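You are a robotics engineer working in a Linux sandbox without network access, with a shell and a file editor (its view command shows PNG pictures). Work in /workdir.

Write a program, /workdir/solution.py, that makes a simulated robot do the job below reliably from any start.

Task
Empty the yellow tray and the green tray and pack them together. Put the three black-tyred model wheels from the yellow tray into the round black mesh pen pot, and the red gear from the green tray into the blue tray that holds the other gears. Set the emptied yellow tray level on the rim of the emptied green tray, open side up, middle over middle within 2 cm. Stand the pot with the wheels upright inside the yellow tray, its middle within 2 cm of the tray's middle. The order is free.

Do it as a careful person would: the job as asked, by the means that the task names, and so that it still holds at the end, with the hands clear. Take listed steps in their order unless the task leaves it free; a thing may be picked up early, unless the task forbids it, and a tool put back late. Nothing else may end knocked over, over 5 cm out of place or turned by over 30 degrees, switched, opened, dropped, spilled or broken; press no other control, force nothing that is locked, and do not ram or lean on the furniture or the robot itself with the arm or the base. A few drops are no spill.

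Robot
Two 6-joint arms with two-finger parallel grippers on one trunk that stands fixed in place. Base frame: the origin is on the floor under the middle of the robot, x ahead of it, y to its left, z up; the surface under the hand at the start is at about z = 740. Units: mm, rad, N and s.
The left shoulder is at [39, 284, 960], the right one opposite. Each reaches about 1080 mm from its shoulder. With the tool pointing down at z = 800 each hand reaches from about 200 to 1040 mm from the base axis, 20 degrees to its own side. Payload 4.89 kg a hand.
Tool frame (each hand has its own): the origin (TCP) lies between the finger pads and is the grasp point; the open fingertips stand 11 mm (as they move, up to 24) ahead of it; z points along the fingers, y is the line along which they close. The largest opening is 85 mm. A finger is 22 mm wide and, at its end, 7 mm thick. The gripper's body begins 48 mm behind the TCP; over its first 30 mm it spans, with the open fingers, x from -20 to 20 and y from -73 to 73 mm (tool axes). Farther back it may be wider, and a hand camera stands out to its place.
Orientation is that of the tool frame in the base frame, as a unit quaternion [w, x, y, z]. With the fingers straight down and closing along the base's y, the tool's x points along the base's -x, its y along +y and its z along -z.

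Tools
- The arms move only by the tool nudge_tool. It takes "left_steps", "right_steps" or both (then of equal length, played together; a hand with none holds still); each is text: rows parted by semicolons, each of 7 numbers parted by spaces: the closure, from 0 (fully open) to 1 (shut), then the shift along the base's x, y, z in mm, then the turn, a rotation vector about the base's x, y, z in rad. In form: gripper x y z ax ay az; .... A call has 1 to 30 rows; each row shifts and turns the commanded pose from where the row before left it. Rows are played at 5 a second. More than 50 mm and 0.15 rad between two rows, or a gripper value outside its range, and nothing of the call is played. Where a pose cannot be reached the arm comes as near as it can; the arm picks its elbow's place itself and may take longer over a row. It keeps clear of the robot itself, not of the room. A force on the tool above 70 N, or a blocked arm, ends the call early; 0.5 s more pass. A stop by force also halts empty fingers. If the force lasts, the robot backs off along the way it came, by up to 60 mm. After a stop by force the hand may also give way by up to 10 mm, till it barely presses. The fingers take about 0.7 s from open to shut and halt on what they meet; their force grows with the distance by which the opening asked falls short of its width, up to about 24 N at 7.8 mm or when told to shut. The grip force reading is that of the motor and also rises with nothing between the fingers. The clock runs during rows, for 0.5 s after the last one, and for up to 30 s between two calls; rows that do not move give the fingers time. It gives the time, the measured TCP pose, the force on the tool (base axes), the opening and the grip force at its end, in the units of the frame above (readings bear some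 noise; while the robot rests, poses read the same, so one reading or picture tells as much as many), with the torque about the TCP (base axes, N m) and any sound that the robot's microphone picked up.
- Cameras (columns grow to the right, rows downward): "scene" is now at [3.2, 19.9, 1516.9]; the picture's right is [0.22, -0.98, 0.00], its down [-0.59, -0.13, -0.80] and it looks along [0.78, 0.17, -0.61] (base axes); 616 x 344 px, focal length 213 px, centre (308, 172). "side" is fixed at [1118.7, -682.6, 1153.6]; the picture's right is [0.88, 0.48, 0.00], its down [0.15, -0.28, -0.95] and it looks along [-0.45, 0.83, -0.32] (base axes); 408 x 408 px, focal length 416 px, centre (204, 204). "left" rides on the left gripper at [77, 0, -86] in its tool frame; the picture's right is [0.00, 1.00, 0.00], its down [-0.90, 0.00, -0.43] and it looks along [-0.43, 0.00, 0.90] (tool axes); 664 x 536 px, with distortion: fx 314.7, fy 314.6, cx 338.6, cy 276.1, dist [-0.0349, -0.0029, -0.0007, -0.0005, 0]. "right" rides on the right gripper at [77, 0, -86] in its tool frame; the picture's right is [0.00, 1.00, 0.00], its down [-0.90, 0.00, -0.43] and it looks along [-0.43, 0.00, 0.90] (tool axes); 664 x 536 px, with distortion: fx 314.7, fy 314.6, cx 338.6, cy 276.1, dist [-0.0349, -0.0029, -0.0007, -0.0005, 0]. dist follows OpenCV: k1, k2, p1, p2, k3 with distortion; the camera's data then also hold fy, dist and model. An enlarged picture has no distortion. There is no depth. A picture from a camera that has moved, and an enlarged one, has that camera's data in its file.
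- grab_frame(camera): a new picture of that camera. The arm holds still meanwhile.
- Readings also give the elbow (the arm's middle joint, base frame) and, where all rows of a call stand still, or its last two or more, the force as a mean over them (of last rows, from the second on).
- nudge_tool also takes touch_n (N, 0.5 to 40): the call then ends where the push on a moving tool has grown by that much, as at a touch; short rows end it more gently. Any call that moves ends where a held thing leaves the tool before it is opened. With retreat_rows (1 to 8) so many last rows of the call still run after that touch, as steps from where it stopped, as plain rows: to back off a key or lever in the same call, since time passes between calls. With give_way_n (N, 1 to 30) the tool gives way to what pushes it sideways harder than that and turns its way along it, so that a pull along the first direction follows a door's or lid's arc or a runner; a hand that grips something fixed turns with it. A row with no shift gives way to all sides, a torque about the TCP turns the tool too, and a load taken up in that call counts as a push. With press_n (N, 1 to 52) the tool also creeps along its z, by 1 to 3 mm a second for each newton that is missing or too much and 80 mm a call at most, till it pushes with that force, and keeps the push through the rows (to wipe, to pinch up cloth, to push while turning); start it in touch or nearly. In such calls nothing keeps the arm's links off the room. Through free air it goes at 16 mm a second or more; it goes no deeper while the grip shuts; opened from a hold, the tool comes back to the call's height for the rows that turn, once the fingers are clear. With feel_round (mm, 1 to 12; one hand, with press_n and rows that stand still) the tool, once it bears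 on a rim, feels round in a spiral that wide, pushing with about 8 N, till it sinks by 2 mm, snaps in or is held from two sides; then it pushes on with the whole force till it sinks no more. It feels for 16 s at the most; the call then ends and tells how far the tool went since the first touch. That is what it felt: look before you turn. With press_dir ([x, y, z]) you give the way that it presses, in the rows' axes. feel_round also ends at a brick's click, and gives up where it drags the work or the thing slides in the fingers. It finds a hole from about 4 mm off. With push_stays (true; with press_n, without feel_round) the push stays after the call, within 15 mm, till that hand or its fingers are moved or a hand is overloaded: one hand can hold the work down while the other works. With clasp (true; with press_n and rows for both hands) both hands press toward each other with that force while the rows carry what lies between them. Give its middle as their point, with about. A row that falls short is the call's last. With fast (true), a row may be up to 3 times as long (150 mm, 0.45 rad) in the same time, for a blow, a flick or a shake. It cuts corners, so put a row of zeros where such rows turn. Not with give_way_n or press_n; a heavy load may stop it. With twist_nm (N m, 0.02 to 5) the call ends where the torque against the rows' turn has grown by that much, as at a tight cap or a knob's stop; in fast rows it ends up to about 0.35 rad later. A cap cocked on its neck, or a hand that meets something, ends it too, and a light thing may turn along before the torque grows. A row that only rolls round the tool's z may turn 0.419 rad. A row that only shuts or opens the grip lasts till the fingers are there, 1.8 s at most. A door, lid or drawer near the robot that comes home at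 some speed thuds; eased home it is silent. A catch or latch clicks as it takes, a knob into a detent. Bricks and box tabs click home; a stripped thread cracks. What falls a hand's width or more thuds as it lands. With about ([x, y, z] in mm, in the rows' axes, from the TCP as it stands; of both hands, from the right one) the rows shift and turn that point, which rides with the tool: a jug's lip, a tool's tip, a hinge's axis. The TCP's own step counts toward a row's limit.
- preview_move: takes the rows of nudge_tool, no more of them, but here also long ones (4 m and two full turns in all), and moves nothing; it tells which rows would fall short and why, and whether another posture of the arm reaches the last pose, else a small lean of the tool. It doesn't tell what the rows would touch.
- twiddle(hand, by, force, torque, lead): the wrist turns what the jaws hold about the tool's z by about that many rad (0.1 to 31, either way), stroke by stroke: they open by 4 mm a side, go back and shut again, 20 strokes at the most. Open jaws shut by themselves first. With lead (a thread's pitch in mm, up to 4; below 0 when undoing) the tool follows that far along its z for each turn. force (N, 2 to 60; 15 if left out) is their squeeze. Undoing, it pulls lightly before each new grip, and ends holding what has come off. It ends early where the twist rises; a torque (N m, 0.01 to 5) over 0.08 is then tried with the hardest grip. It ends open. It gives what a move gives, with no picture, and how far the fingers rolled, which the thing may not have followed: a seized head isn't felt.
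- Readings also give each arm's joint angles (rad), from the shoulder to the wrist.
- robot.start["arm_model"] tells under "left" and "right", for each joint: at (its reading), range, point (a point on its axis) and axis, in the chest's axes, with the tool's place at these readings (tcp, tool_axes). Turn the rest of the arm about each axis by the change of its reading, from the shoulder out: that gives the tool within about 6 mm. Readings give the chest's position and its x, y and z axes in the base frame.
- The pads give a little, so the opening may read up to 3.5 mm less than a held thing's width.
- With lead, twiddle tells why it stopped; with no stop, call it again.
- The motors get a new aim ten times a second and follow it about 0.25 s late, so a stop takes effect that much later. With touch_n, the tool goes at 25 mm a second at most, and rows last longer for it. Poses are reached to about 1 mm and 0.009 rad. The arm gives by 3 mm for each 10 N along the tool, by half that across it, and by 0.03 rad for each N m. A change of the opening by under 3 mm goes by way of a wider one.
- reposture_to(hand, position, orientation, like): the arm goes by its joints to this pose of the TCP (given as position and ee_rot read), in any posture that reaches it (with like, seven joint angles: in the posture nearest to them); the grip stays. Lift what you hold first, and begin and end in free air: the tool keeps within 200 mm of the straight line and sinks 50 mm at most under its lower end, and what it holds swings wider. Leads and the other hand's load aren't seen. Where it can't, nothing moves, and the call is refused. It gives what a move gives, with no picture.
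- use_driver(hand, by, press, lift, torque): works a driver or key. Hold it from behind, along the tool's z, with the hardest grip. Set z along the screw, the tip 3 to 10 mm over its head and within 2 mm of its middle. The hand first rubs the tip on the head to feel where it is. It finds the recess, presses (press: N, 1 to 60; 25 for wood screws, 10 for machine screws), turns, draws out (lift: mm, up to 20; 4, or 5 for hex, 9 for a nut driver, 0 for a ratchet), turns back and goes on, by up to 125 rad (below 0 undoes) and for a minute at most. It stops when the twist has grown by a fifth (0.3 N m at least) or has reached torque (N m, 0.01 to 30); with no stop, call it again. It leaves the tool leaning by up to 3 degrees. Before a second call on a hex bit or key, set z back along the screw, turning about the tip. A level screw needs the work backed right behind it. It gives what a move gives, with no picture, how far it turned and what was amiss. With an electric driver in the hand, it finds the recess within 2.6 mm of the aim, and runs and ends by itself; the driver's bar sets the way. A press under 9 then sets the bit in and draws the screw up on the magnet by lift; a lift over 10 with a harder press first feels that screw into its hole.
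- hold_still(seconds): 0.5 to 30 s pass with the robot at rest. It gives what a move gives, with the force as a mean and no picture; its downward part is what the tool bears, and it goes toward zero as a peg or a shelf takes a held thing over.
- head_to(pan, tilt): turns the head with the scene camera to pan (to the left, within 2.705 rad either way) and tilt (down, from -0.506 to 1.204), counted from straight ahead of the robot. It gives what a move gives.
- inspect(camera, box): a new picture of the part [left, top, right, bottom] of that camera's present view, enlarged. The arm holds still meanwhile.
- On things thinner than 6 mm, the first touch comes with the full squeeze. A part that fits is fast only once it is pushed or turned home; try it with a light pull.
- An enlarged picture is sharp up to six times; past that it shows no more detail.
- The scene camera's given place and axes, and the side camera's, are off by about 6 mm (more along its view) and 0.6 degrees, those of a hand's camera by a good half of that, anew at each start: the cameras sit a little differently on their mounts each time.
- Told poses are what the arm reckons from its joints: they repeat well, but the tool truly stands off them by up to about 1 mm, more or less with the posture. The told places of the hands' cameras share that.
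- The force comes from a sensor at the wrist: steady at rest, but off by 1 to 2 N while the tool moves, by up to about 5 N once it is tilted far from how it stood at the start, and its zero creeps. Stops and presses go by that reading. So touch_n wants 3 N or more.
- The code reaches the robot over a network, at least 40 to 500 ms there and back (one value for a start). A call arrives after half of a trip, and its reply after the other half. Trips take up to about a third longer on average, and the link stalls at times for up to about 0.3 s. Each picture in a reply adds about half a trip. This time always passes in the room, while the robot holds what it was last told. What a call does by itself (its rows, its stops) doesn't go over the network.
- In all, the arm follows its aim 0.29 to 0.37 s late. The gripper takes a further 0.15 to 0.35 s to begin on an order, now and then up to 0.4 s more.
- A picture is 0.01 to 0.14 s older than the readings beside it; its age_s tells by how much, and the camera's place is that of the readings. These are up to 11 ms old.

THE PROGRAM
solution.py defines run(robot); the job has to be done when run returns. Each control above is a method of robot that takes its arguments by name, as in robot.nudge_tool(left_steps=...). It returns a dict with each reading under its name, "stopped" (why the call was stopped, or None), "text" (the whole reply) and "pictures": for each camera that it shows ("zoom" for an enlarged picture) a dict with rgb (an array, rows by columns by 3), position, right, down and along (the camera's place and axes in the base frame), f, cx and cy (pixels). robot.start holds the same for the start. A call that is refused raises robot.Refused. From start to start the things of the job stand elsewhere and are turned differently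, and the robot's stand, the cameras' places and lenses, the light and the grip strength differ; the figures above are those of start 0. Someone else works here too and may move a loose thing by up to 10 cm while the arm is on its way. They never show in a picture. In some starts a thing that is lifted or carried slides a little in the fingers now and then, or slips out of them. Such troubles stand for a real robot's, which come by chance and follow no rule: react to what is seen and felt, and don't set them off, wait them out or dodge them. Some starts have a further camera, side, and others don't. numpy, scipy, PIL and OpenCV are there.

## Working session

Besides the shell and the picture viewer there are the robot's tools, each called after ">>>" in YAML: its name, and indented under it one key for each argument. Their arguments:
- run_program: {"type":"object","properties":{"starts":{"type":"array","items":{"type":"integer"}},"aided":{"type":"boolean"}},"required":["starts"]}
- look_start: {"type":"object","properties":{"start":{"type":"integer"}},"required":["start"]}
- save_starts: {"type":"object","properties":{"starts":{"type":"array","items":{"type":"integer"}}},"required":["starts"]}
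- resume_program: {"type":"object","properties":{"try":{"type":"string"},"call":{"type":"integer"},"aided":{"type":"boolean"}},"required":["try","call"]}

Start 0 reads:
t: 0.0
left_position: [518.1, 214.1, 1060.0]
left_ee_rot: [0.0, 0.001, 1.0, 0.0]
left_force: [0.0, 0.0, 0.0]
left_wrist_torque: [0.0, 0.0, 0.0]
left_grip_width: 85.3
left_finger_force: 0.1
left_joint angles: [0.152, 0.002, 0.0, 1.782, 1.784, 1.571, 0.152]
left_elbow: [60.2, 412.9, 1385.1]
right_position: [670.4, -305.8, 1074.6]
right_ee_rot: [0.0, 0.0, 1.0, 0.0]
right_force: [0.0, 0.0, 0.0]
right_wrist_torque: [0.0, 0.0, 0.0]
right_grip_width: 85.3
right_finger_force: 0.2
right_joint angles: [-0.031, 0.281, 0.0, 1.422, 1.703, 1.571, -0.031]
right_elbow: [178.0, -417.1, 1368.2]
chest position: [0.1, 0.0, 959.9]
chest axes: [[1.0, -0.0002, 0.0], [0.0002, 1.0, 0.0], [0.0, 0.0, 1.0]]
head pan, tilt: [0.22, 0.649]
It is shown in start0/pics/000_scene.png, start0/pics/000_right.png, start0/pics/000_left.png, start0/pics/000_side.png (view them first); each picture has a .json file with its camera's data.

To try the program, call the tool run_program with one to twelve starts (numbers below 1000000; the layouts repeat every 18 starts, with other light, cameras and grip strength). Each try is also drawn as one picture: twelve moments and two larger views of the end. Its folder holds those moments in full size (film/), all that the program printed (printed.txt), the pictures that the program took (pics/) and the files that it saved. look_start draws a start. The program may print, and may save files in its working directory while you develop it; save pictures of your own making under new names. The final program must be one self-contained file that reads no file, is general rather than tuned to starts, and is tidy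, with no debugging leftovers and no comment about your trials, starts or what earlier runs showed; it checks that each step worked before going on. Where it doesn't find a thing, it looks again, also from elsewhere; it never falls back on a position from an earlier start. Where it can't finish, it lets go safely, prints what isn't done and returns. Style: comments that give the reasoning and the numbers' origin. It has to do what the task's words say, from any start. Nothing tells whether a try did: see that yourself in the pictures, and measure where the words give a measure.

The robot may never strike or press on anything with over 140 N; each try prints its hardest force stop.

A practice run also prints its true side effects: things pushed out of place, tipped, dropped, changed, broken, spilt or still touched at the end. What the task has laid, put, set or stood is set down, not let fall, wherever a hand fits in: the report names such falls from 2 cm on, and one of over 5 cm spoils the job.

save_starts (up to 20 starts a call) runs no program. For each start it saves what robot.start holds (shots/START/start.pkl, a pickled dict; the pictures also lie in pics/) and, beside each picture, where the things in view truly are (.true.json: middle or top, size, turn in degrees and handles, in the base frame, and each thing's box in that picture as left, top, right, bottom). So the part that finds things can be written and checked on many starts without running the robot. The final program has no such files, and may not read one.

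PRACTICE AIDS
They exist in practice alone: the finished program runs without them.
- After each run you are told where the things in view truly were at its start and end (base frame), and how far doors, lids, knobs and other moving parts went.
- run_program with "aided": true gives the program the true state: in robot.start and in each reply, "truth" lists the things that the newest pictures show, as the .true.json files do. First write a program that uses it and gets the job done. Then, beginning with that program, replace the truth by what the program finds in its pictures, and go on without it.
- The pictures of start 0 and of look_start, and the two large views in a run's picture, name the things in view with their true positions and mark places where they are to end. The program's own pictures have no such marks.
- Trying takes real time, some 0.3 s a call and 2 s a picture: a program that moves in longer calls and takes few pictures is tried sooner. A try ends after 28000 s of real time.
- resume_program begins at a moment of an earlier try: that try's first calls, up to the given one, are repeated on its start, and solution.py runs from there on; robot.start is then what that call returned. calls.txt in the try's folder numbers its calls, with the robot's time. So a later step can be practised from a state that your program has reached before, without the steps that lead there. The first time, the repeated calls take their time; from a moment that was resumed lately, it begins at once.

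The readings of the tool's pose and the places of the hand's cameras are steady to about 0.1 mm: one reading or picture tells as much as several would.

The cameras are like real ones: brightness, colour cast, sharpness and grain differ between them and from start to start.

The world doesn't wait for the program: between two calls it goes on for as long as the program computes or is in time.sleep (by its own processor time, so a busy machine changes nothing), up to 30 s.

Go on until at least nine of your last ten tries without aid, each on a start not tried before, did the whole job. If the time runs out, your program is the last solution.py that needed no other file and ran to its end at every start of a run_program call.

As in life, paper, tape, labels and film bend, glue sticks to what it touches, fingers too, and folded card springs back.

```bash
cd /workdir; ls -laR . | head -50; for f in start0/pics/*.json; do echo $f; cat $f; echo; done; nproc; free -g; python3 -c "import cv2, scipy, numpy; print(cv2.__version__, scipy.__version__, numpy.__version__)"; pip list 2>/dev/null
```

```text
.:
total 16
drwxr-xr-x  4 agent agent 4096 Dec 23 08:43 .
drwxr-xr-x 22 root  root  4096 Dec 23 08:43 ..
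drwxr-xr-x  2 agent agent 4096 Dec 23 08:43 pics
drwxr-xr-x  3 agent agent 4096 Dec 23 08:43 start0

./pics:
total 8
drwxr-xr-x 2 agent agent 4096 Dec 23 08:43 .
drwxr-xr-x 4 agent agent 4096 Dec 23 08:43 ..

./start0:
total 12
drwxr-xr-x 3 agent agent 4096 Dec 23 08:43 .
drwxr-xr-x 4 agent agent 4096 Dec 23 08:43 ..
drwxr-xr-x 2 agent agent 4096 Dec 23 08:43 pics

./start0/pics:
total 1412
drwxr-xr-x 2 agent agent   4096 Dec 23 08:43 .
drwxr-xr-x 3 agent agent   4096 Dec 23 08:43 ..
-rw-r--r-- 1 agent agent    274 Jan  1  1970 000_left.json
-rw-r--r-- 1 agent agent 433308 Jan  1  1970 000_left.png
-rw-r--r-- 1 agent agent    276 Jan  1  1970 000_right.json
-rw-r--r-- 1 agent agent 377198 Jan  1  1970 000_right.png
-rw-r--r-- 1 agent agent    192 Jan  1  1970 000_scene.json
-rw-r--r-- 1 agent agent 351451 Jan  1  1970 000_scene.png
-rw-r--r-- 1 agent agent    195 Jan  1  1970 000_side.json
-rw-r--r-- 1 agent agent 250435 Jan  1  1970 000_side.png
start0/pics/000_left.json
{"position": [441.9, 214.0, 1145.9], "right": [0.0017, 1.0, -0.0001], "down": [0.902, -0.0015, 0.4318], "along": [0.4318, -0.0008, -0.902], "f": 314.7, "cx": 338.6, "cy": 276.1, "fy": 314.6, "dist": [-0.0349, -0.0029, -0.0007, -0.0005, 0], "model": "radial", "age_s": 0.043}
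start0/pics/000_right.json
{"position": [593.6, -304.5, 1160.8], "right": [0.0014, 1.0, -0.0007], "down": [0.9019, -0.0009, 0.4319], "along": [0.4319, -0.0013, -0.9019], "f": 314.7, "cx": 338.6, "cy": 276.1, "fy": 314.6, "dist": [-0.0349, -0.0029, -0.0007, -0.0005, 0], "model": "radial", "age_s": 0.02}
start0/pics/000_scene.json
{"position": [3.2, 19.9, 1516.9], "right": [0.2176, -0.976, 0.0], "down": [-0.5906, -0.1317, -0.7961], "along": [0.7771, 0.1733, -0.6051], "f": 212.8, "cx": 308.0, "cy": 172.0, "age_s": 0.043}
start0/pics/000_side.json
{"position": [1118.7, -682.6, 1153.6], "right": [0.8789, 0.477, 0.0], "down": [0.1546, -0.2849, -0.946], "along": [-0.4512, 0.8314, -0.3242], "f": 416.5, "cx": 204.0, "cy": 204.0, "age_s": 0.094}
2
               total        used        free      shared  buff/cache   available
Mem:               3           0           3           0           0           3
Swap:              0           0           0
4.12.0 1.16.1 2.3.5
```

View /workdir/start0/pics/000_scene.png

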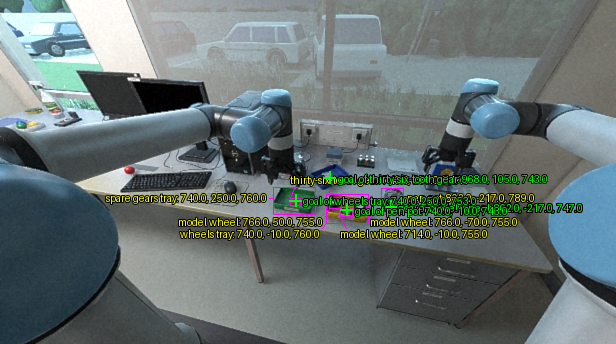

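View /workdir/start0/pics/000_right.png

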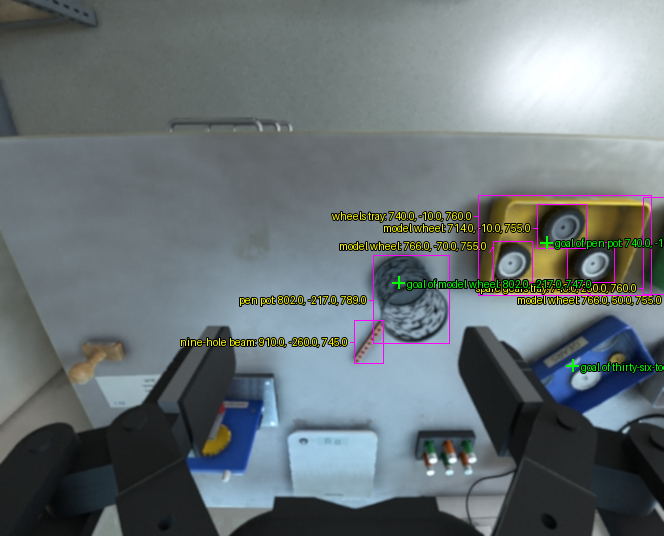

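View /workdir/start0/pics/000_left.png

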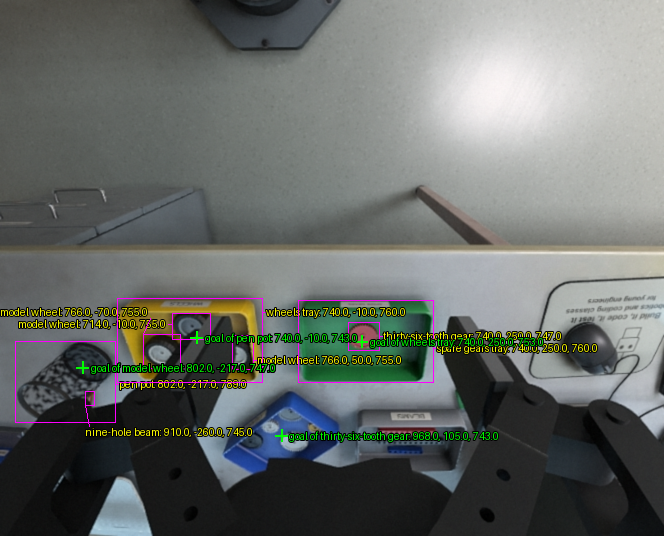

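View /workdir/start0/pics/000_side.png

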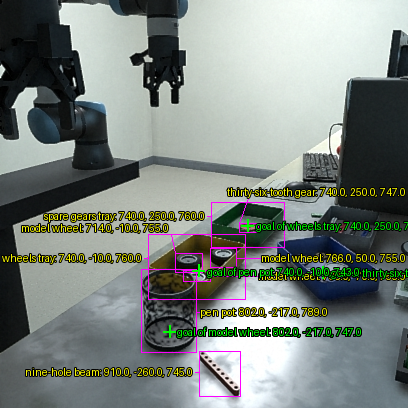

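>>> save_starts:
  starts: [0,1,2,3,4,5,6,7,8,9,10,11,12,13,14,15,16,17]

```text
shots/0: start.pkl, pics/000_scene.true.json, pics/000_right.true.json, pics/000_left.true.json, pics/000_side.true.json
shots/1: start.pkl, pics/000_scene.true.json, pics/000_right.true.json, pics/000_left.true.json, pics/000_side.true.json
shots/2: start.pkl, pics/000_scene.true.json, pics/000_right.true.json, pics/000_left.true.json, pics/000_side.true.json
shots/3: start.pkl, pics/000_scene.true.json, pics/000_right.true.json, pics/000_left.true.json, pics/000_side.true.json
shots/4: start.pkl, pics/000_scene.true.json, pics/000_right.true.json, pics/000_left.true.json, pics/000_side.true.json
shots/5: start.pkl, pics/000_scene.true.json, pics/000_right.true.json, pics/000_left.true.json, pics/000_side.true.json
shots/6: start.pkl, pics/000_scene.true.json, pics/000_right.true.json, pics/000_left.true.json, pics/000_side.true.json
shots/7: start.pkl, pics/000_scene.true.json, pics/000_right.true.json, pics/000_left.true.json, pics/000_side.true.json
shots/8: start.pkl, pics/000_scene.true.json, pics/000_right.true.json, pics/000_left.true.json, pics/000_side.true.json
shots/9: start.pkl, pics/000_scene.true.json, pics/000_right.true.json, pics/000_left.true.json, pics/000_side.true.json
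shots/10: start.pkl, pics/000_scene.true.json, pics/000_right.true.json, pics/000_left.true.json, pics/000_side.true.json
shots/11: start.pkl, pics/000_scene.true.json, pics/000_right.true.json, pics/000_left.true.json, pics/000_side.true.json
shots/12: start.pkl, pics/000_scene.true.json, pics/000_right.true.json, pics/000_left.true.json, pics/000_side.true.json
shots/13: start.pkl, pics/000_scene.true.json, pics/000_right.true.json, pics/000_left.true.json, pics/000_side.true.json
shots/14: start.pkl, pics/000_scene.true.json, pics/000_right.true.json, pics/000_left.true.json, pics/000_side.true.json
shots/15: start.pkl, pics/000_scene.true.json, pics/000_right.true.json, pics/000_left.true.json, pics/000_side.true.json
shots/16: start.pkl, pics/000_scene.true.json, pics/000_right.true.json, pics/000_left.true.json, pics/000_side.true.json
shots/17: start.pkl, pics/000_scene.true.json, pics/000_right.true.json, pics/000_left.true.json, pics/000_side.true.json
```

```bash
cd /workdir; ls shots/0 shots/0/pics; cat shots/0/pics/000_left.true.json; echo; cat shots/0/pics/000_scene.true.json; python3 -c "
import pickle
s=pickle.load(open('shots/0/start.pkl','rb'))
for k,v in s.items():
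    if k=='pictures':
        for c,p in v.items(): print(c,{kk:(vv.shape if kk=='rgb' else vv) for kk,vv in p.items()})
    else: print(k,repr(v))
"
```

```text
shots/0:
pics
start.pkl

shots/0/pics:
000_left.json
000_left.png
000_left.true.json
000_right.json
000_right.png
000_right.true.json
000_scene.json
000_scene.png
000_scene.true.json
000_side.json
000_side.png
000_side.true.json
{"time_s": 0.0, "things": [{"name": "model wheel", "centre": [766.0, 50.0, 755.0], "size": [56.0, 56.0, 22.0], "yaw": -52.0, "tilt": 0, "foot_top_z": [744.0, 766.0], "box": [232, 335, 253, 369]}, {"name": "pen pot", "centre": [802.0, -217.0, 789.0], "size": [80.0, 80.0, 98.0], "yaw": -161.0, "tilt": 0, "foot_top_z": [740.0, 838.0], "box": [15, 341, 115, 422]}, {"name": "model wheel", "centre": [714.0, -10.0, 755.0], "size": [56.0, 56.0, 22.0], "yaw": -58.0, "tilt": 0, "foot_top_z": [744.0, 766.0], "box": [172, 313, 210, 339]}, {"name": "model wheel", "centre": [766.0, -70.0, 755.0], "size": [56.0, 56.0, 22.0], "yaw": -62.0, "tilt": 0, "foot_top_z": [744.0, 766.0], "box": [143, 334, 180, 368]}, {"name": "thirty-six-tooth gear", "centre": [740.0, 250.0, 747.0], "size": [46.0, 46.0, 6.0], "yaw": -90.0, "tilt": 0, "foot_top_z": [744.0, 750.0], "box": [348, 322, 379, 350]}, {"name": "gears tray", "top": [968.0, 105.0, 743.0], "size": [178.0, 118.0], "yaw": -45.0}, {"name": "wheels tray", "centre": [740.0, -10.0, 760.0], "size": [190.0, 130.0, 40.0], "yaw": -90.0, "tilt": 0, "foot_top_z": [740.0, 780.0], "box": [117, 298, 262, 382]}, {"name": "spare gears tray", "centre": [740.0, 250.0, 760.0], "size": [190.0, 130.0, 40.0], "yaw": -90.0, "tilt": 0, "foot_top_z": [740.0, 780.0], "box": [298, 300, 433, 382]}, {"name": "wheels tray", "top": [740.0, -10.0, 743.0], "size": [178.0, 118.0], "yaw": -90.0},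 {"name": "nine-hole beam", "centre": [910.0, -260.0, 745.0], "size": [89.0, 10.0, 10.0], "yaw": -28.0, "tilt": 0, "foot_top_z": [740.0, 750.0], "box": [85, 391, 94, 405]}]}
{"time_s": 0.0, "things": [{"name": "model wheel", "centre": [766.0, 50.0, 755.0], "size": [56.0, 56.0, 22.0], "yaw": -52.0, "tilt": 0, "foot_top_z": [744.0, 766.0], "box": [329, 198, 341, 208]}, {"name": "pen pot", "centre": [802.0, -217.0, 789.0], "size": [80.0, 80.0, 98.0], "yaw": -161.0, "tilt": 0, "foot_top_z": [740.0, 838.0], "box": [381, 188, 403, 214]}, {"name": "model wheel", "centre": [714.0, -10.0, 755.0], "size": [56.0, 56.0, 22.0], "yaw": -58.0, "tilt": 0, "foot_top_z": [744.0, 766.0], "box": [340, 207, 352, 216]}, {"name": "model wheel", "centre": [766.0, -70.0, 755.0], "size": [56.0, 56.0, 22.0], "yaw": -62.0, "tilt": 0, "foot_top_z": [744.0, 766.0], "box": [353, 202, 366, 212]}, {"name": "thirty-six-tooth gear", "centre": [740.0, 250.0, 747.0], "size": [46.0, 46.0, 6.0], "yaw": -90.0, "tilt": 0, "foot_top_z": [744.0, 750.0], "box": [290, 198, 300, 205]}, {"name": "gears tray", "top": [968.0, 105.0, 743.0], "size": [178.0, 118.0], "yaw": -45.0}, {"name": "wheels tray", "centre": [740.0, -10.0, 760.0], "size": [190.0, 130.0, 40.0], "yaw": -90.0, "tilt": 0, "foot_top_z": [740.0, 780.0], "box": [326, 194, 368, 223]}, {"name": "spare gears tray", "centre": [740.0, 250.0, 760.0], "size": [190.0, 130.0, 40.0], "yaw": -90.0, "tilt": 0, "foot_top_z": [740.0, 780.0], "box": [273, 187, 315, 214]}, {"name": "wheels tray", "top": [740.0, -10.0, 743.0], "size": [178.0, 118.0], "yaw": -90.0}, {"name": "nine-hole beam", "centre": [910.0, -260.0, 745.0], "size": [89.0, 10.0, 10.0], "yaw": -28.0, "tilt": 0, "foot_top_z": [740.0, 750.0]}]}stopped None
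text 't: 0.0\nleft_position: [518.1, 214.1, 1060.0]\nleft_ee_rot: [0.0, 0.001, 1.0, 0.0]\nleft_force: [0.0, 0.0, 0.0]\nleft_wrist_torque: [0.0, 0.0, 0.0]\nleft_grip_width: 85.3\nleft_finger_force: 0.1\nleft_joint angles: [0.152, 0.002, 0.0, 1.782, 1.784, 1.571, 0.152]\nleft_elbow: [60.2, 412.9, 1385.1]\nright_position: [670.4, -305.8, 1074.6]\nright_ee_rot: [0.0, 0.0, 1.0, 0.0]\nright_force: [0.0, 0.0, 0.0]\nright_wrist_torque: [0.0, 0.0, 0.0]\nright_grip_width: 85.3\nright_finger_force: 0.2\nright_joint angles: [-0.031, 0.281, 0.0, 1.422, 1.703, 1.571, -0.031]\nright_elbow: [178.0, -417.1, 1368.2]\nchest position: [0.1, 0.0, 959.9]\nchest axes: [[1.0, -0.0002, 0.0], [0.0002, 1.0, 0.0], [0.0, 0.0, 1.0]]\nhead pan, tilt: [0.22, 0.649]'
t 0.0
left_position [518.1, 214.1, 1060.0]
left_ee_rot [0.0, 0.001, 1.0, 0.0]
left_force [0.0, 0.0, 0.0]
left_wrist_torque [0.0, 0.0, 0.0]
left_grip_width 85.3
left_finger_force 0.1
left_joint angles [0.152, 0.002, 0.0, 1.782, 1.784, 1.571, 0.152]
left_elbow [60.2, 412.9, 1385.1]
right_position [670.4, -305.8, 1074.6]
right_ee_rot [0.0, 0.0, 1.0, 0.0]
right_force [0.0, 0.0, 0.0]
right_wrist_torque [0.0, 0.0, 0.0]
right_grip_width 85.3
right_finger_force 0.2
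right_joint angles [-0.031, 0.281, 0.0, 1.422, 1.703, 1.571, -0.031]
right_elbow [178.0, -417.1, 1368.2]
chest position [0.1, 0.0, 959.9]
chest axes [[1.0, -0.0002, 0.0], [0.0002, 1.0, 0.0], [0.0, 0.0, 1.0]]
head pan, tilt [0.22, 0.649]
scene {'position': array([   3.2,   19.9, 1516.9]), 'right': array([ 0.2176, -0.976 ,  0.    ]), 'down': array([-0.5906, -0.1317, -0.7961]), 'along': array([ 0.7771,  0.1733, -0.6051]), 'f': 212.8, 'cx': 308.0, 'cy': 172.0, 'age_s': 0.043, 'rgb': (344, 616, 3)}
right {'position': array([ 593.6, -304.5, 1160.8]), 'right': array([ 1.4e-03,  1.0e+00, -7.0e-04]), 'down': array([ 9.019e-01, -9.000e-04,  4.319e-01]), 'along': array([ 0.4319, -0.0013, -0.9019]), 'f': 314.7, 'cx': 338.6, 'cy': 276.1, 'fy': 314.6, 'dist': array([-0.0349, -0.0029, -0.0007, -0.0005,  0.    ]), 'model': 'radial', 'age_s': 0.02, 'rgb': (536, 664, 3)}
left {'position': array([ 441.9,  214. , 1145.9]), 'right': array([ 1.7e-03,  1.0e+00, -1.0e-04]), 'down': array([ 0.902 , -0.0015,  0.4318]), 'along': array([ 4.318e-01, -8.000e-04, -9.020e-01]), 'f': 314.7, 'cx': 338.6, 'cy': 276.1, 'fy': 314.6, 'dist': array([-0.0349, -0.0029, -0.0007, -0.0005,  0.    ]), 'model': 'radial', 'age_s': 0.043, 'rgb': (536, 664, 3)}
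side {'position': array([1118.7, -682.6, 1153.6]), 'right': array([0.8789, 0.477 , 0.    ]), 'down': array([ 0.1546, -0.2849, -0.946 ]), 'along': array([-0.4512,  0.8314, -0.3242]), 'f': 416.5, 'cx': 204.0, 'cy': 204.0, 'age_s': 0.094, 'rgb': (408, 408, 3)}
arm_model {'left': {'at': [0.15237, 0.00244, 0.0, 1.78198, 1.78408, 1.57115, 0.15167], 'range': [[-2.96706, 2.96706], [-1.65806, 1.95477], [0.0, 0.0], [0.03491, 2.86234], [-1.15192, 4.76475], [-2.96706, 2.96706], [-3.05433, 3.05433]], 'point': [[60.0, 420.0, 0.0], [39.0, 283.6, 0.0], [39.0, 283.6, 0.0], [59.9, 412.9, 425.0], [438.6, 354.7, 341.9], [419.3, 229.2, 341.9], [518.1, 214.1, 241.9]], 'axis': [[0.0, 0.0, -1.0], [0.1519, 0.9884, 0.0], [0.0, 0.0, 0.0], [0.1519, 0.9884, 0.0], [-0.1519, -0.9884, 0.0], [0.9884, -0.1519, -0.0002], [0.0002, -0.0005, 1.0]], 'slides': [False, False, False, False, False, False, False], 'tcp': [518.1, 214.1, 99.8], 'tool_axes': [[-1.0, 0.0008, 0.0002], [0.0008, 1.0, 0.0005], [-0.0002, 0.0005, -1.0]]}, 'right': {'at': [-0.03229, 0.281, 0.0, 1.42175, 1.70327, 1.57097, -0.03176], 'range': [[-2.96706, 2.96706], [-1.65806, 1.95477], [0.0, 0.0], [0.03491, 2.86234], [-1.15192, 4.76475], [-2.96706, 2.96706], [-3.05433, 3.05433]], 'point': [[60.0, -420.0, 0.0], [64.5, -282.1, 0.0], [64.5, -282.1, 0.0], [178.0, -416.8, 408.3], [566.4, -429.3, 356.7], [570.5, -302.4, 356.7], [670.5, -305.6, 256.7]], 'axis': [[0.0, 0.0, 1.0], [0.0322, 0.9995, 0.0], [0.0, 0.0, 0.0], [0.0322, 0.9995, 0.0], [-0.0322, -0.9995, 0.0], [-0.9995, 0.0322, -0.0003], [0.0003, -0.0002, -1.0]], 'slides': [False, False, False, False, False, False, False], 'tcp': [670.5, -305.7, 114.7], 'tool_axes': [[-1.0, 0.0004, -0.0003], [0.0004, 1.0, -0.0002], [0.0003, -0.0002, -1.0]]}}
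```

```bash
cd /workdir; mkdir -p dev; cat > dev/list.py <<'E'
import json,glob,pickle,sys
for s in map(int,sys.argv[1:]):
    st=pickle.load(open(f'shots/{s}/start.pkl','rb'))
    print('==',s,st['left_position'],st['right_position'],st['chest position'],st['head pan, tilt'],list(st['pictures']))
    seen={}
    for f in glob.glob(f'shots/{s}/pics/*.true.json'):
        for t in json.load(open(f))['things']:
            k=(t['name'],tuple(t.get('centre',t.get('top'))))
            seen[k]=t
    for k in sorted(seen):
        t=seen[k]
        if k[0]=='wheels tray' and 'top' in t: continue
        print('   ',k[0],k[1],t['size'],t['yaw'],t.get('tilt'),t.get('foot_top_z'))
E
python3 dev/list.py $(seq 0 17)
```

```text
== 0 [518.1, 214.1, 1060.0] [670.4, -305.8, 1074.6] [0.1, 0.0, 959.9] [0.22, 0.649] ['scene', 'right', 'left', 'side']
    gears tray (968.0, 105.0, 743.0) [178.0, 118.0] -45.0 None None
    model wheel (714.0, -10.0, 755.0) [56.0, 56.0, 22.0] -58.0 0 [744.0, 766.0]
    model wheel (766.0, -70.0, 755.0) [56.0, 56.0, 22.0] -62.0 0 [744.0, 766.0]
    model wheel (766.0, 50.0, 755.0) [56.0, 56.0, 22.0] -52.0 0 [744.0, 766.0]
    nine-hole beam (910.0, -260.0, 745.0) [89.0, 10.0, 10.0] -28.0 0 [740.0, 750.0]
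    pen pot (802.0, -217.0, 789.0) [80.0, 80.0, 98.0] -161.0 0 [740.0, 838.0]
    spare gears tray (740.0, 250.0, 760.0) [190.0, 130.0, 40.0] -90.0 0 [740.0, 780.0]
    thirty-six-tooth gear (740.0, 250.0, 747.0) [46.0, 46.0, 6.0] -90.0 0 [744.0, 750.0]
    wheels tray (740.0, -10.0, 760.0) [190.0, 130.0, 40.0] -90.0 0 [740.0, 780.0]
== 1 [562.6, 327.0, 1132.2] [530.3, -180.5, 1125.5] [-0.1, 0.1, 959.9] [0.049, 0.791] ['scene', 'right', 'left', 'side']
    gears tray (969.0, 128.0, 743.0) [178.0, 118.0] -49.0 None None
    model wheel (714.0, 40.0, 755.0) [56.0, 56.0, 22.0] -58.0 0 [744.0, 766.0]
    model wheel (766.0, -20.0, 755.0) [56.0, 56.0, 22.0] -62.0 0 [744.0, 766.0]
    model wheel (766.0, 100.0, 755.0) [56.0, 56.0, 22.0] -52.0 0 [744.0, 766.0]
    pen pot (770.0, -338.0, 789.0) [80.0, 80.0, 98.0] 109.0 0 [740.0, 838.0]
    spare gears tray (740.0, 300.0, 760.0) [190.0, 130.0, 40.0] -90.0 0 [740.0, 780.0]
    thirty-six-tooth gear (740.0, 300.0, 747.0) [46.0, 46.0, 6.0] -90.0 0 [744.0, 750.0]
    wheels tray (740.0, 40.0, 760.0) [190.0, 130.0, 40.0] -90.0 0 [740.0, 780.0]
== 2 [625.2, 282.9, 1126.9] [653.2, -378.3, 1072.7] [-0.0, 0.2, 960.1] [-0.054, 0.675] ['scene', 'right', 'left', 'side']
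    gears tray (948.0, -95.0, 743.0) [178.0, 118.0] 151.0 None NoneTraceback (most recent call last):
  File "/workdir/dev/list.py", line 13, in <module>
    print('   ',k[0],k[1],t['size'],t['yaw'],t.get('tilt'),t.get('foot_top_z'))
                          ~^^^^^^^^
KeyError: 'size'
```

```bash
cd /workdir; python3 -c "
from PIL import Image
import numpy as np
for g in range(3):
    W=Image.new('RGB',(664*3,536*4//1))
    for i in range(6):
        s=g*6+i
        r=Image.open(f'shots/{s}/pics/000_right.png');l=Image.open(f'shots/{s}/pics/000_left.png')
        W.paste(r,((i%3)*664,(i//3)*1072));W.paste(l,((i%3)*664,(i//3)*1072+536))
    W.save(f'dev/m{g}.png')
"
```

```text
(no output)
```

```bash
cd /workdir; sed -i "s/t\['size'\],t\['yaw'\]/t.get('size'),t.get('yaw')/" dev/list.py; python3 dev/list.py $(seq 2 17); grep -o '{"name": "[^}]*}' shots/2/pics/*.true.json | grep -v size
```

```text
== 2 [625.2, 282.9, 1126.9] [653.2, -378.3, 1072.7] [-0.0, 0.2, 960.1] [-0.054, 0.675] ['scene', 'right', 'left', 'side']
    gears tray (948.0, -95.0, 743.0) [178.0, 118.0] 151.0 None None
    generator crank (963.0, -500.0, 823.0) None None None None
    generator pinion (973.0, -535.0, 840.0) None None None None
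    model wheel (664.0, -10.0, 755.0) [56.0, 56.0, 22.0] -58.0 0 [744.0, 766.0]
    model wheel (716.0, -70.0, 755.0) [56.0, 56.0, 22.0] -62.0 0 [744.0, 766.0]
    model wheel (716.0, 50.0, 755.0) [56.0, 56.0, 22.0] -52.0 0 [744.0, 766.0]
    nine-hole beam (860.0, -260.0, 745.0) [89.0, 10.0, 10.0] -28.0 0 [740.0, 750.0]
    pen pot (700.0, -318.0, 789.0) [80.0, 80.0, 98.0] -67.0 0 [740.0, 838.0]
    spare gears tray (690.0, 250.0, 760.0) [190.0, 130.0, 40.0] -90.0 0 [740.0, 780.0]
    thirty-six-tooth gear (690.0, 250.0, 747.0) [46.0, 46.0, 6.0] -90.0 0 [744.0, 750.0]
    wheels tray (690.0, -10.0, 760.0) [190.0, 130.0, 40.0] -90.0 0 [740.0, 780.0]
== 3 [565.7, 283.2, 1131.6] [650.3, -267.9, 1106.1] [-0.1, 0.0, 960.1] [-0.211, 0.806] ['scene', 'right', 'left', 'side']
    gears tray (948.0, -32.0, 743.0) [178.0, 118.0] 144.0 None None
    model wheel (714.0, -10.0, 755.0) [56.0, 56.0, 22.0] -58.0 0 [744.0, 766.0]
    model wheel (766.0, -70.0, 755.0) [56.0, 56.0, 22.0] -62.0 0 [744.0, 766.0]
    model wheel (766.0, 50.0, 755.0) [56.0, 56.0, 22.0] -52.0 0 [744.0, 766.0]
    nine-hole beam (910.0, -260.0, 745.0) [89.0, 10.0, 10.0] -28.0 0 [740.0, 750.0]
    pen pot (792.0, -303.0, 789.0) [80.0, 80.0, 98.0] 39.0 0 [740.0, 838.0]
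    spare gears tray (740.0, 250.0, 760.0) [190.0, 130.0, 40.0] -90.0 0 [740.0, 780.0]
    thirty-six-tooth gear (740.0, 250.0, 747.0) [46.0, 46.0, 6.0] -90.0 0 [744.0, 750.0]
    wheels tray (740.0, -10.0, 760.0) [190.0, 130.0, 40.0] -90.0 0 [740.0, 780.0]
== 4 [621.5, 276.1, 1141.5] [509.6, -233.9, 1151.8] [0.0, -0.2, 960.1] [0.03, 0.672] ['scene', 'right', 'left', 'side']
    gears tray (913.0, 61.0, 743.0) [178.0, 118.0] 107.0 None None
    model wheel (664.0, -10.0, 755.0) [56.0, 56.0, 22.0] -58.0 0 [744.0, 766.0]
    model wheel (716.0, -70.0, 755.0) [56.0, 56.0, 22.0] -62.0 0 [744.0, 766.0]
    model wheel (716.0, 50.0, 755.0) [56.0, 56.0, 22.0] -52.0 0 [744.0, 766.0]
    pen pot (726.0, -171.0, 789.0) [80.0, 80.0, 98.0] 106.0 0 [740.0, 838.0]
    spare gears tray (690.0, 250.0, 760.0) [190.0, 130.0, 40.0] -90.0 0 [740.0, 780.0]
    thirty-six-tooth gear (690.0, 250.0, 747.0) [46.0, 46.0, 6.0] -90.0 0 [744.0, 750.0]
    wheels tray (690.0, -10.0, 760.0) [190.0, 130.0, 40.0] -90.0 0 [740.0, 780.0]
== 5 [584.8, 250.0, 1097.4] [599.6, -191.4, 1082.1] [-0.0, 0.1, 959.9] [-0.18, 0.621] ['scene', 'right', 'left', 'side']
    gears tray (943.0, -12.0, 743.0) [178.0, 118.0] -8.0 None None
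    model wheel (664.0, 40.0, 755.0) [56.0, 56.0, 22.0] -58.0 0 [744.0, 766.0]
    model wheel (716.0, -20.0, 755.0) [56.0, 56.0, 22.0] -62.0 0 [744.0, 766.0]
    model wheel (716.0, 100.0, 755.0) [56.0, 56.0, 22.0] -52.0 0 [744.0, 766.0]
    nine-hole beam (860.0, -210.0, 745.0) [89.0, 10.0, 10.0] -28.0 0 [740.0, 750.0]
    pen pot (695.0, -261.0, 789.0) [80.0, 80.0, 98.0] -56.0 0 [740.0, 838.0]
    spare gears tray (690.0, 300.0, 760.0) [190.0, 130.0, 40.0] -90.0 0 [740.0, 780.0]
    thirty-six-tooth gear (690.0, 300.0, 747.0) [46.0, 46.0, 6.0] -90.0 0 [744.0, 750.0]
    wheels tray (690.0, 40.0, 760.0) [190.0, 130.0, 40.0] -90.0 0 [740.0, 780.0]
== 6 [595.1, 242.7, 1070.1] [585.2, -253.9, 1062.7] [0.0, -0.0, 960.0] [0.11, 0.71] ['scene', 'right', 'left', 'side']
    fifteen-hole beam (878.0, 334.0, 749.0) [149.0, 10.0, 10.0] -88.0 0 [744.0, 754.0]
    forty-tooth gear (819.0, -114.0, 747.0) [51.0, 51.0, 6.0] -43.0 0 [744.0, 750.0]
    gears tray (881.0, -91.0, 743.0) [178.0, 118.0] -7.0 None None
    memory stick (834.0, 434.0, 744.0) [18.0, 8.0, 57.0] -70.0 90 [740.0, 748.0]
    model wheel (664.0, -10.0, 755.0) [56.0, 56.0, 22.0] -58.0 0 [744.0, 766.0]
    model wheel (716.0, -70.0, 755.0) [56.0, 56.0, 22.0] -62.0 0 [744.0, 766.0]
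    model wheel (716.0, 50.0, 755.0) [56.0, 56.0, 22.0] -52.0 0 [744.0, 766.0]
    nine-hole beam (860.0, -260.0, 745.0) [89.0, 10.0, 10.0] -28.0 0 [740.0, 750.0]
    pen pot (823.0, -381.0, 789.0) [80.0, 80.0, 98.0] 161.0 0 [740.0, 838.0]
    spare gears tray (690.0, 250.0, 760.0) [190.0, 130.0, 40.0] -90.0 0 [740.0, 780.0]
    thirty-six-tooth gear (690.0, 250.0, 747.0) [46.0, 46.0, 6.0] -90.0 0 [744.0, 750.0]
    twenty-tooth gear (826.0, -54.0, 747.0) [26.0, 26.0, 6.0] -28.0 0 [744.0, 750.0]
    wheels tray (690.0, -10.0, 760.0) [190.0, 130.0, 40.0] -90.0 0 [740.0, 780.0]
== 7 [587.8, 212.7, 1075.7] [608.5, -241.9, 1116.5] [-0.1, -0.0, 959.9] [-0.012, 0.578] ['scene', 'right', 'left', 'side']
    forty-tooth gear (823.0, 90.0, 747.0) [51.0, 51.0, 6.0] -42.0 0 [744.0, 750.0]
    gears tray (885.0, 114.0, 743.0) [178.0, 118.0] -6.0 None None
    model wheel (664.0, -10.0, 755.0) [56.0, 56.0, 22.0] -58.0 0 [744.0, 766.0]
    model wheel (716.0, -70.0, 755.0) [56.0, 56.0, 22.0] -62.0 0 [744.0, 766.0]
    model wheel (716.0, 50.0, 755.0) [56.0, 56.0, 22.0] -52.0 0 [744.0, 766.0]
    nine-hole beam (860.0, -260.0, 745.0) [89.0, 10.0, 10.0] -28.0 0 [740.0, 750.0]
    pen pot (715.0, -339.0, 789.0) [80.0, 80.0, 98.0] -139.0 0 [740.0, 838.0]
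    spare gears tray (690.0, 250.0, 760.0) [190.0, 130.0, 40.0] -90.0 0 [740.0, 780.0]
    thirty-six-tooth gear (690.0, 250.0, 747.0) [46.0, 46.0, 6.0] -90.0 0 [744.0, 750.0]
    twenty-tooth gear (829.0, 150.0, 747.0) [26.0, 26.0, 6.0] -27.0 0 [744.0, 750.0]
    wheels tray (690.0, -10.0, 760.0) [190.0, 130.0, 40.0] -90.0 0 [740.0, 780.0]
== 8 [528.9, 186.7, 1074.4] [504.6, -243.3, 1134.1] [0.1, 0.0, 960.0] [-0.183, 0.845] ['scene', 'right', 'left', 'side']
    gears tray (1025.0, 67.0, 743.0) [178.0, 118.0] -143.0 None None
    model wheel (764.0, -10.0, 755.0) [56.0, 56.0, 22.0] -58.0 0 [744.0, 766.0]
    model wheel (816.0, -70.0, 755.0) [56.0, 56.0, 22.0] -62.0 0 [744.0, 766.0]
    model wheel (816.0, 50.0, 755.0) [56.0, 56.0, 22.0] -52.0 0 [744.0, 766.0]
    pen pot (935.0, -131.0, 789.0) [80.0, 80.0, 98.0] -130.0 0 [740.0, 838.0]
    spare gears tray (790.0, 250.0, 760.0) [190.0, 130.0, 40.0] -90.0 0 [740.0, 780.0]
    thirty-six-tooth gear (790.0, 250.0, 747.0) [46.0, 46.0, 6.0] -90.0 0 [744.0, 750.0]
    wheels tray (790.0, -10.0, 760.0) [190.0, 130.0, 40.0] -90.0 0 [740.0, 780.0]
== 9 [494.0, 265.1, 1157.4] [523.0, -199.8, 1082.5] [-0.1, 0.0, 959.9] [0.131, 0.585] ['scene', 'right', 'left', 'side']
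    gears tray (976.0, 156.0, 743.0) [178.0, 118.0] -113.0 None None
    model wheel (714.0, 40.0, 755.0) [56.0, 56.0, 22.0] -58.0 0 [744.0, 766.0]
    model wheel (766.0, -20.0, 755.0) [56.0, 56.0, 22.0] -62.0 0 [744.0, 766.0]
    model wheel (766.0, 100.0, 755.0) [56.0, 56.0, 22.0] -52.0 0 [744.0, 766.0]
    pen pot (667.0, -167.0, 789.0) [80.0, 80.0, 98.0] -106.0 0 [740.0, 838.0]
    spare gears tray (740.0, 300.0, 760.0) [190.0, 130.0, 40.0] -90.0 0 [740.0, 780.0]
    thirty-six-tooth gear (740.0, 300.0, 747.0) [46.0, 46.0, 6.0] -90.0 0 [744.0, 750.0]
    wheels tray (740.0, 40.0, 760.0) [190.0, 130.0, 40.0] -90.0 0 [740.0, 780.0]
== 10 [518.5, 213.0, 1145.2] [543.1, -142.8, 1118.9] [0.1, 0.0, 960.0] [-0.155, 0.689] ['scene', 'right', 'left', 'side']
    gears tray (966.0, 86.0, 743.0) [178.0, 118.0] 9.0 None None
    model wheel (714.0, 40.0, 755.0) [56.0, 56.0, 22.0] -58.0 0 [744.0, 766.0]
    model wheel (766.0, -20.0, 755.0) [56.0, 56.0, 22.0] -62.0 0 [744.0, 766.0]
    model wheel (766.0, 100.0, 755.0) [56.0, 56.0, 22.0] -52.0 0 [744.0, 766.0]
    pen pot (710.0, -213.0, 789.0) [80.0, 80.0, 98.0] -157.0 0 [740.0, 838.0]
    spare gears tray (740.0, 300.0, 760.0) [190.0, 130.0, 40.0] -90.0 0 [740.0, 780.0]
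    thirty-six-tooth gear (740.0, 300.0, 747.0) [46.0, 46.0, 6.0] -90.0 0 [744.0, 750.0]
    wheels tray (740.0, 40.0, 760.0) [190.0, 130.0, 40.0] -90.0 0 [740.0, 780.0]
== 11 [631.7, 323.5, 1128.1] [569.1, -205.4, 1094.2] [0.1, -0.2, 960.1] [0.173, 0.752] ['scene', 'right', 'left', 'side']
    gears tray (928.0, 136.0, 743.0) [178.0, 118.0] 8.0 None None
    model wheel (714.0, -10.0, 755.0) [56.0, 56.0, 22.0] -58.0 0 [744.0, 766.0]
    model wheel (766.0, -70.0, 755.0) [56.0, 56.0, 22.0] -62.0 0 [744.0, 766.0]
    model wheel (766.0, 50.0, 755.0) [56.0, 56.0, 22.0] -52.0 0 [744.0, 766.0]
    pen pot (884.0, -80.0, 789.0) [80.0, 80.0, 98.0] 2.0 0 [740.0, 838.0]
    spare gears tray (740.0, 250.0, 760.0) [190.0, 130.0, 40.0] -90.0 0 [740.0, 780.0]
    thirty-six-tooth gear (740.0, 250.0, 747.0) [46.0, 46.0, 6.0] -90.0 0 [744.0, 750.0]
    wheels tray (740.0, -10.0, 760.0) [190.0, 130.0, 40.0] -90.0 0 [740.0, 780.0]
== 12 [608.8, 272.4, 1081.4] [568.0, -196.4, 1102.2] [0.1, -0.1, 959.9] [-0.162, 0.775] ['scene', 'right', 'left', 'side']
    gears tray (932.0, 115.0, 743.0) [178.0, 118.0] 22.0 None None
    model wheel (714.0, 40.0, 755.0) [56.0, 56.0, 22.0] -58.0 0 [744.0, 766.0]
    model wheel (766.0, -20.0, 755.0) [56.0, 56.0, 22.0] -62.0 0 [744.0, 766.0]
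    model wheel (766.0, 100.0, 755.0) [56.0, 56.0, 22.0] -52.0 0 [744.0, 766.0]
    pen pot (691.0, -308.0, 789.0) [80.0, 80.0, 98.0] -124.0 0 [740.0, 838.0]
    spare gears tray (740.0, 300.0, 760.0) [190.0, 130.0, 40.0] -90.0 0 [740.0, 780.0]
    thirty-six-tooth gear (740.0, 300.0, 747.0) [46.0, 46.0, 6.0] -90.0 0 [744.0, 750.0]
    twenty-tooth gear (866.0, 120.0, 747.0) [26.0, 26.0, 6.0] 1.0 0 [744.0, 750.0]
    wheels tray (740.0, 40.0, 760.0) [190.0, 130.0, 40.0] -90.0 0 [740.0, 780.0]
== 13 [582.3, 282.8, 1095.1] [514.2, -223.1, 1060.4] [-0.1, -0.1, 960.1] [0.236, 0.778] ['scene', 'right', 'left', 'side']
    gears tray (947.0, 102.0, 743.0) [178.0, 118.0] -40.0 None None
    model wheel (714.0, 40.0, 755.0) [56.0, 56.0, 22.0] -58.0 0 [744.0, 766.0]
    model wheel (766.0, -20.0, 755.0) [56.0, 56.0, 22.0] -62.0 0 [744.0, 766.0]
    model wheel (766.0, 100.0, 755.0) [56.0, 56.0, 22.0] -52.0 0 [744.0, 766.0]
    pen pot (770.0, -331.0, 789.0) [80.0, 80.0, 98.0] 130.0 0 [740.0, 838.0]
    spare gears tray (740.0, 300.0, 760.0) [190.0, 130.0, 40.0] -90.0 0 [740.0, 780.0]
    thirty-six-tooth gear (740.0, 300.0, 747.0) [46.0, 46.0, 6.0] -90.0 0 [744.0, 750.0]
    wheels tray (740.0, 40.0, 760.0) [190.0, 130.0, 40.0] -90.0 0 [740.0, 780.0]
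== 14 [527.9, 188.1, 1078.9] [610.3, -296.7, 1112.3] [0.1, 0.1, 960.0] [0.012, 0.702] ['scene', 'right', 'left', 'side']
    gears tray (938.0, 48.0, 743.0) [178.0, 118.0] 79.0 None None
    model wheel (664.0, 40.0, 755.0) [56.0, 56.0, 22.0] -58.0 0 [744.0, 766.0]
    model wheel (716.0, -20.0, 755.0) [56.0, 56.0, 22.0] -62.0 0 [744.0, 766.0]
    model wheel (716.0, 100.0, 755.0) [56.0, 56.0, 22.0] -52.0 0 [744.0, 766.0]
    pen pot (651.0, -333.0, 789.0) [80.0, 80.0, 98.0] 113.0 0 [740.0, 838.0]
    spare gears tray (690.0, 300.0, 760.0) [190.0, 130.0, 40.0] -90.0 0 [740.0, 780.0]
    thirty-six-tooth gear (690.0, 300.0, 747.0) [46.0, 46.0, 6.0] -90.0 0 [744.0, 750.0]
    wheels tray (690.0, 40.0, 760.0) [190.0, 130.0, 40.0] -90.0 0 [740.0, 780.0]
== 15 [515.3, 219.1, 1133.7] [587.5, -270.1, 1154.0] [-0.1, 0.2, 960.0] [-0.047, 0.695] ['scene', 'right', 'left', 'side']
    gears tray (990.0, -6.0, 743.0) [178.0, 118.0] 102.0 None None
    model wheel (764.0, -10.0, 755.0) [56.0, 56.0, 22.0] -58.0 0 [744.0, 766.0]
    model wheel (816.0, -70.0, 755.0) [56.0, 56.0, 22.0] -62.0 0 [744.0, 766.0]
    model wheel (816.0, 50.0, 755.0) [56.0, 56.0, 22.0] -52.0 0 [744.0, 766.0]
    pen pot (865.0, -437.0, 789.0) [80.0, 80.0, 98.0] 13.0 0 [740.0, 838.0]
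    spare gears tray (790.0, 250.0, 760.0) [190.0, 130.0, 40.0] -90.0 0 [740.0, 780.0]
    thirty-six-tooth gear (790.0, 250.0, 747.0) [46.0, 46.0, 6.0] -90.0 0 [744.0, 750.0]
    wheels tray (790.0, -10.0, 760.0) [190.0, 130.0, 40.0] -90.0 0 [740.0, 780.0]
== 16 [520.3, 208.4, 1057.7] [504.4, -244.6, 1072.2] [0.1, -0.1, 960.0] [-0.098, 0.88] ['scene', 'right', 'left', 'side']
    gears tray (882.0, 65.0, 743.0) [178.0, 118.0] 172.0 None None
    model wheel (664.0, -10.0, 755.0) [56.0, 56.0, 22.0] -58.0 0 [744.0, 766.0]
    model wheel (716.0, -70.0, 755.0) [56.0, 56.0, 22.0] -62.0 0 [744.0, 766.0]
    model wheel (716.0, 50.0, 755.0) [56.0, 56.0, 22.0] -52.0 0 [744.0, 766.0]
    pen pot (702.0, -405.0, 789.0) [80.0, 80.0, 98.0] 129.0 0 [740.0, 838.0]
    spare gears tray (690.0, 250.0, 760.0) [190.0, 130.0, 40.0] -90.0 0 [740.0, 780.0]
    thirty-six-tooth gear (690.0, 250.0, 747.0) [46.0, 46.0, 6.0] -90.0 0 [744.0, 750.0]
    thirty-six-tooth gear (828.0, 103.0, 747.0) [46.0, 46.0, 6.0] -176.0 0 [744.0, 750.0]
    wheels tray (690.0, -10.0, 760.0) [190.0, 130.0, 40.0] -90.0 0 [740.0, 780.0]
== 17 [629.0, 303.1, 1076.1] [654.8, -295.7, 1055.1] [-0.1, 0.1, 959.9] [-0.234, 0.951] ['scene', 'right', 'left', 'side']
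    beams tray (920.0, 390.0, 760.0) [190.0, 130.0, 40.0] -90.0 0 [740.0, 780.0]
    eleven-hole beam (906.0, 390.0, 749.0) [109.0, 10.0, 10.0] -91.0 0 [744.0, 754.0]
    fifteen-hole beam (878.0, 384.0, 749.0) [149.0, 10.0, 10.0] -88.0 0 [744.0, 754.0]
    gears tray (925.0, 29.0, 743.0) [178.0, 118.0] 39.0 None None
    generator crank (963.0, -450.0, 823.0) None None None None
    memory stick (834.0, 484.0, 744.0) [18.0, 8.0, 57.0] -70.0 90 [740.0, 748.0]
    model wheel (664.0, 40.0, 755.0) [56.0, 56.0, 22.0] -58.0 0 [744.0, 766.0]
    model wheel (716.0, -20.0, 755.0) [56.0, 56.0, 22.0] -62.0 0 [744.0, 766.0]
    model wheel (716.0, 100.0, 755.0) [56.0, 56.0, 22.0] -52.0 0 [744.0, 766.0]
    nine-hole beam (860.0, -210.0, 745.0) [89.0, 10.0, 10.0] -28.0 0 [740.0, 750.0]
    pen pot (689.0, -329.0, 789.0) [80.0, 80.0, 98.0] 63.0 0 [740.0, 838.0]
    spare gears tray (690.0, 300.0, 760.0) [190.0, 130.0, 40.0] -90.0 0 [740.0, 780.0]
    thirty-six-tooth gear (690.0, 300.0, 747.0) [46.0, 46.0, 6.0] -90.0 0 [744.0, 750.0]
    wheels tray (690.0, 40.0, 760.0) [190.0, 130.0, 40.0] -90.0 0 [740.0, 780.0]
shots/2/pics/000_left.true.json:{"name": "generator crank", "centre": [963.0, -500.0, 823.0], "handles": [[942.0, -500.0, 795.0]], "moves": "turns", "axis": [1.0, 0.0, 0.0], "pivot": [976.0, -500.0, 840.0], "now": -0.0, "shut_open": [0.0, 360.0]}
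shots/2/pics/000_left.true.json:{"name": "generator pinion", "centre": [973.0, -535.0, 840.0], "moves": "turns", "axis": [1.0, 0.0, 0.0], "pivot": [976.0, -535.0, 840.0], "now": 0.0, "shut_open": [0.0, 360.0]}
shots/2/pics/000_right.true.json:{"name": "generator crank", "centre": [963.0, -500.0, 823.0], "handles": [[942.0, -500.0, 795.0]], "moves": "turns", "axis": [1.0, 0.0, 0.0], "pivot": [976.0, -500.0, 840.0], "now": -0.0, "shut_open": [0.0, 360.0], "box": [237, 376, 275, 443]}
shots/2/pics/000_right.true.json:{"name": "generator pinion", "centre": [973.0, -535.0, 840.0], "moves": "turns", "axis": [1.0, 0.0, 0.0], "pivot": [976.0, -535.0, 840.0], "now": 0.0, "shut_open": [0.0, 360.0], "box": [224, 418, 241, 433]}
shots/2/pics/000_scene.true.json:{"name": "generator crank", "centre": [963.0, -500.0, 823.0], "handles": [[942.0, -500.0, 795.0]], "moves": "turns", "axis": [1.0, 0.0, 0.0], "pivot": [976.0, -500.0, 840.0], "now": -0.0, "shut_open": [0.0, 360.0], "box": [401, 144, 413, 165]}
shots/2/pics/000_scene.true.json:{"name": "generator pinion", "centre": [973.0, -535.0, 840.0], "moves": "turns", "axis": [1.0, 0.0, 0.0], "pivot": [976.0, -535.0, 840.0], "now": 0.0, "shut_open": [0.0, 360.0]}
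shots/2/pics/000_side.true.json:{"name": "generator crank", "centre": [963.0, -500.0, 823.0], "handles": [[942.0, -500.0, 795.0]], "moves": "turns", "axis": [1.0, 0.0, 0.0], "pivot": [976.0, -500.0, 840.0], "now": -0.0, "shut_open": [0.0, 360.0]}
shots/2/pics/000_side.true.json:{"name": "generator pinion", "centre": [973.0, -535.0, 840.0], "moves": "turns", "axis": [1.0, 0.0, 0.0], "pivot": [976.0, -535.0, 840.0], "now": 0.0, "shut_open": [0.0, 360.0]}
```

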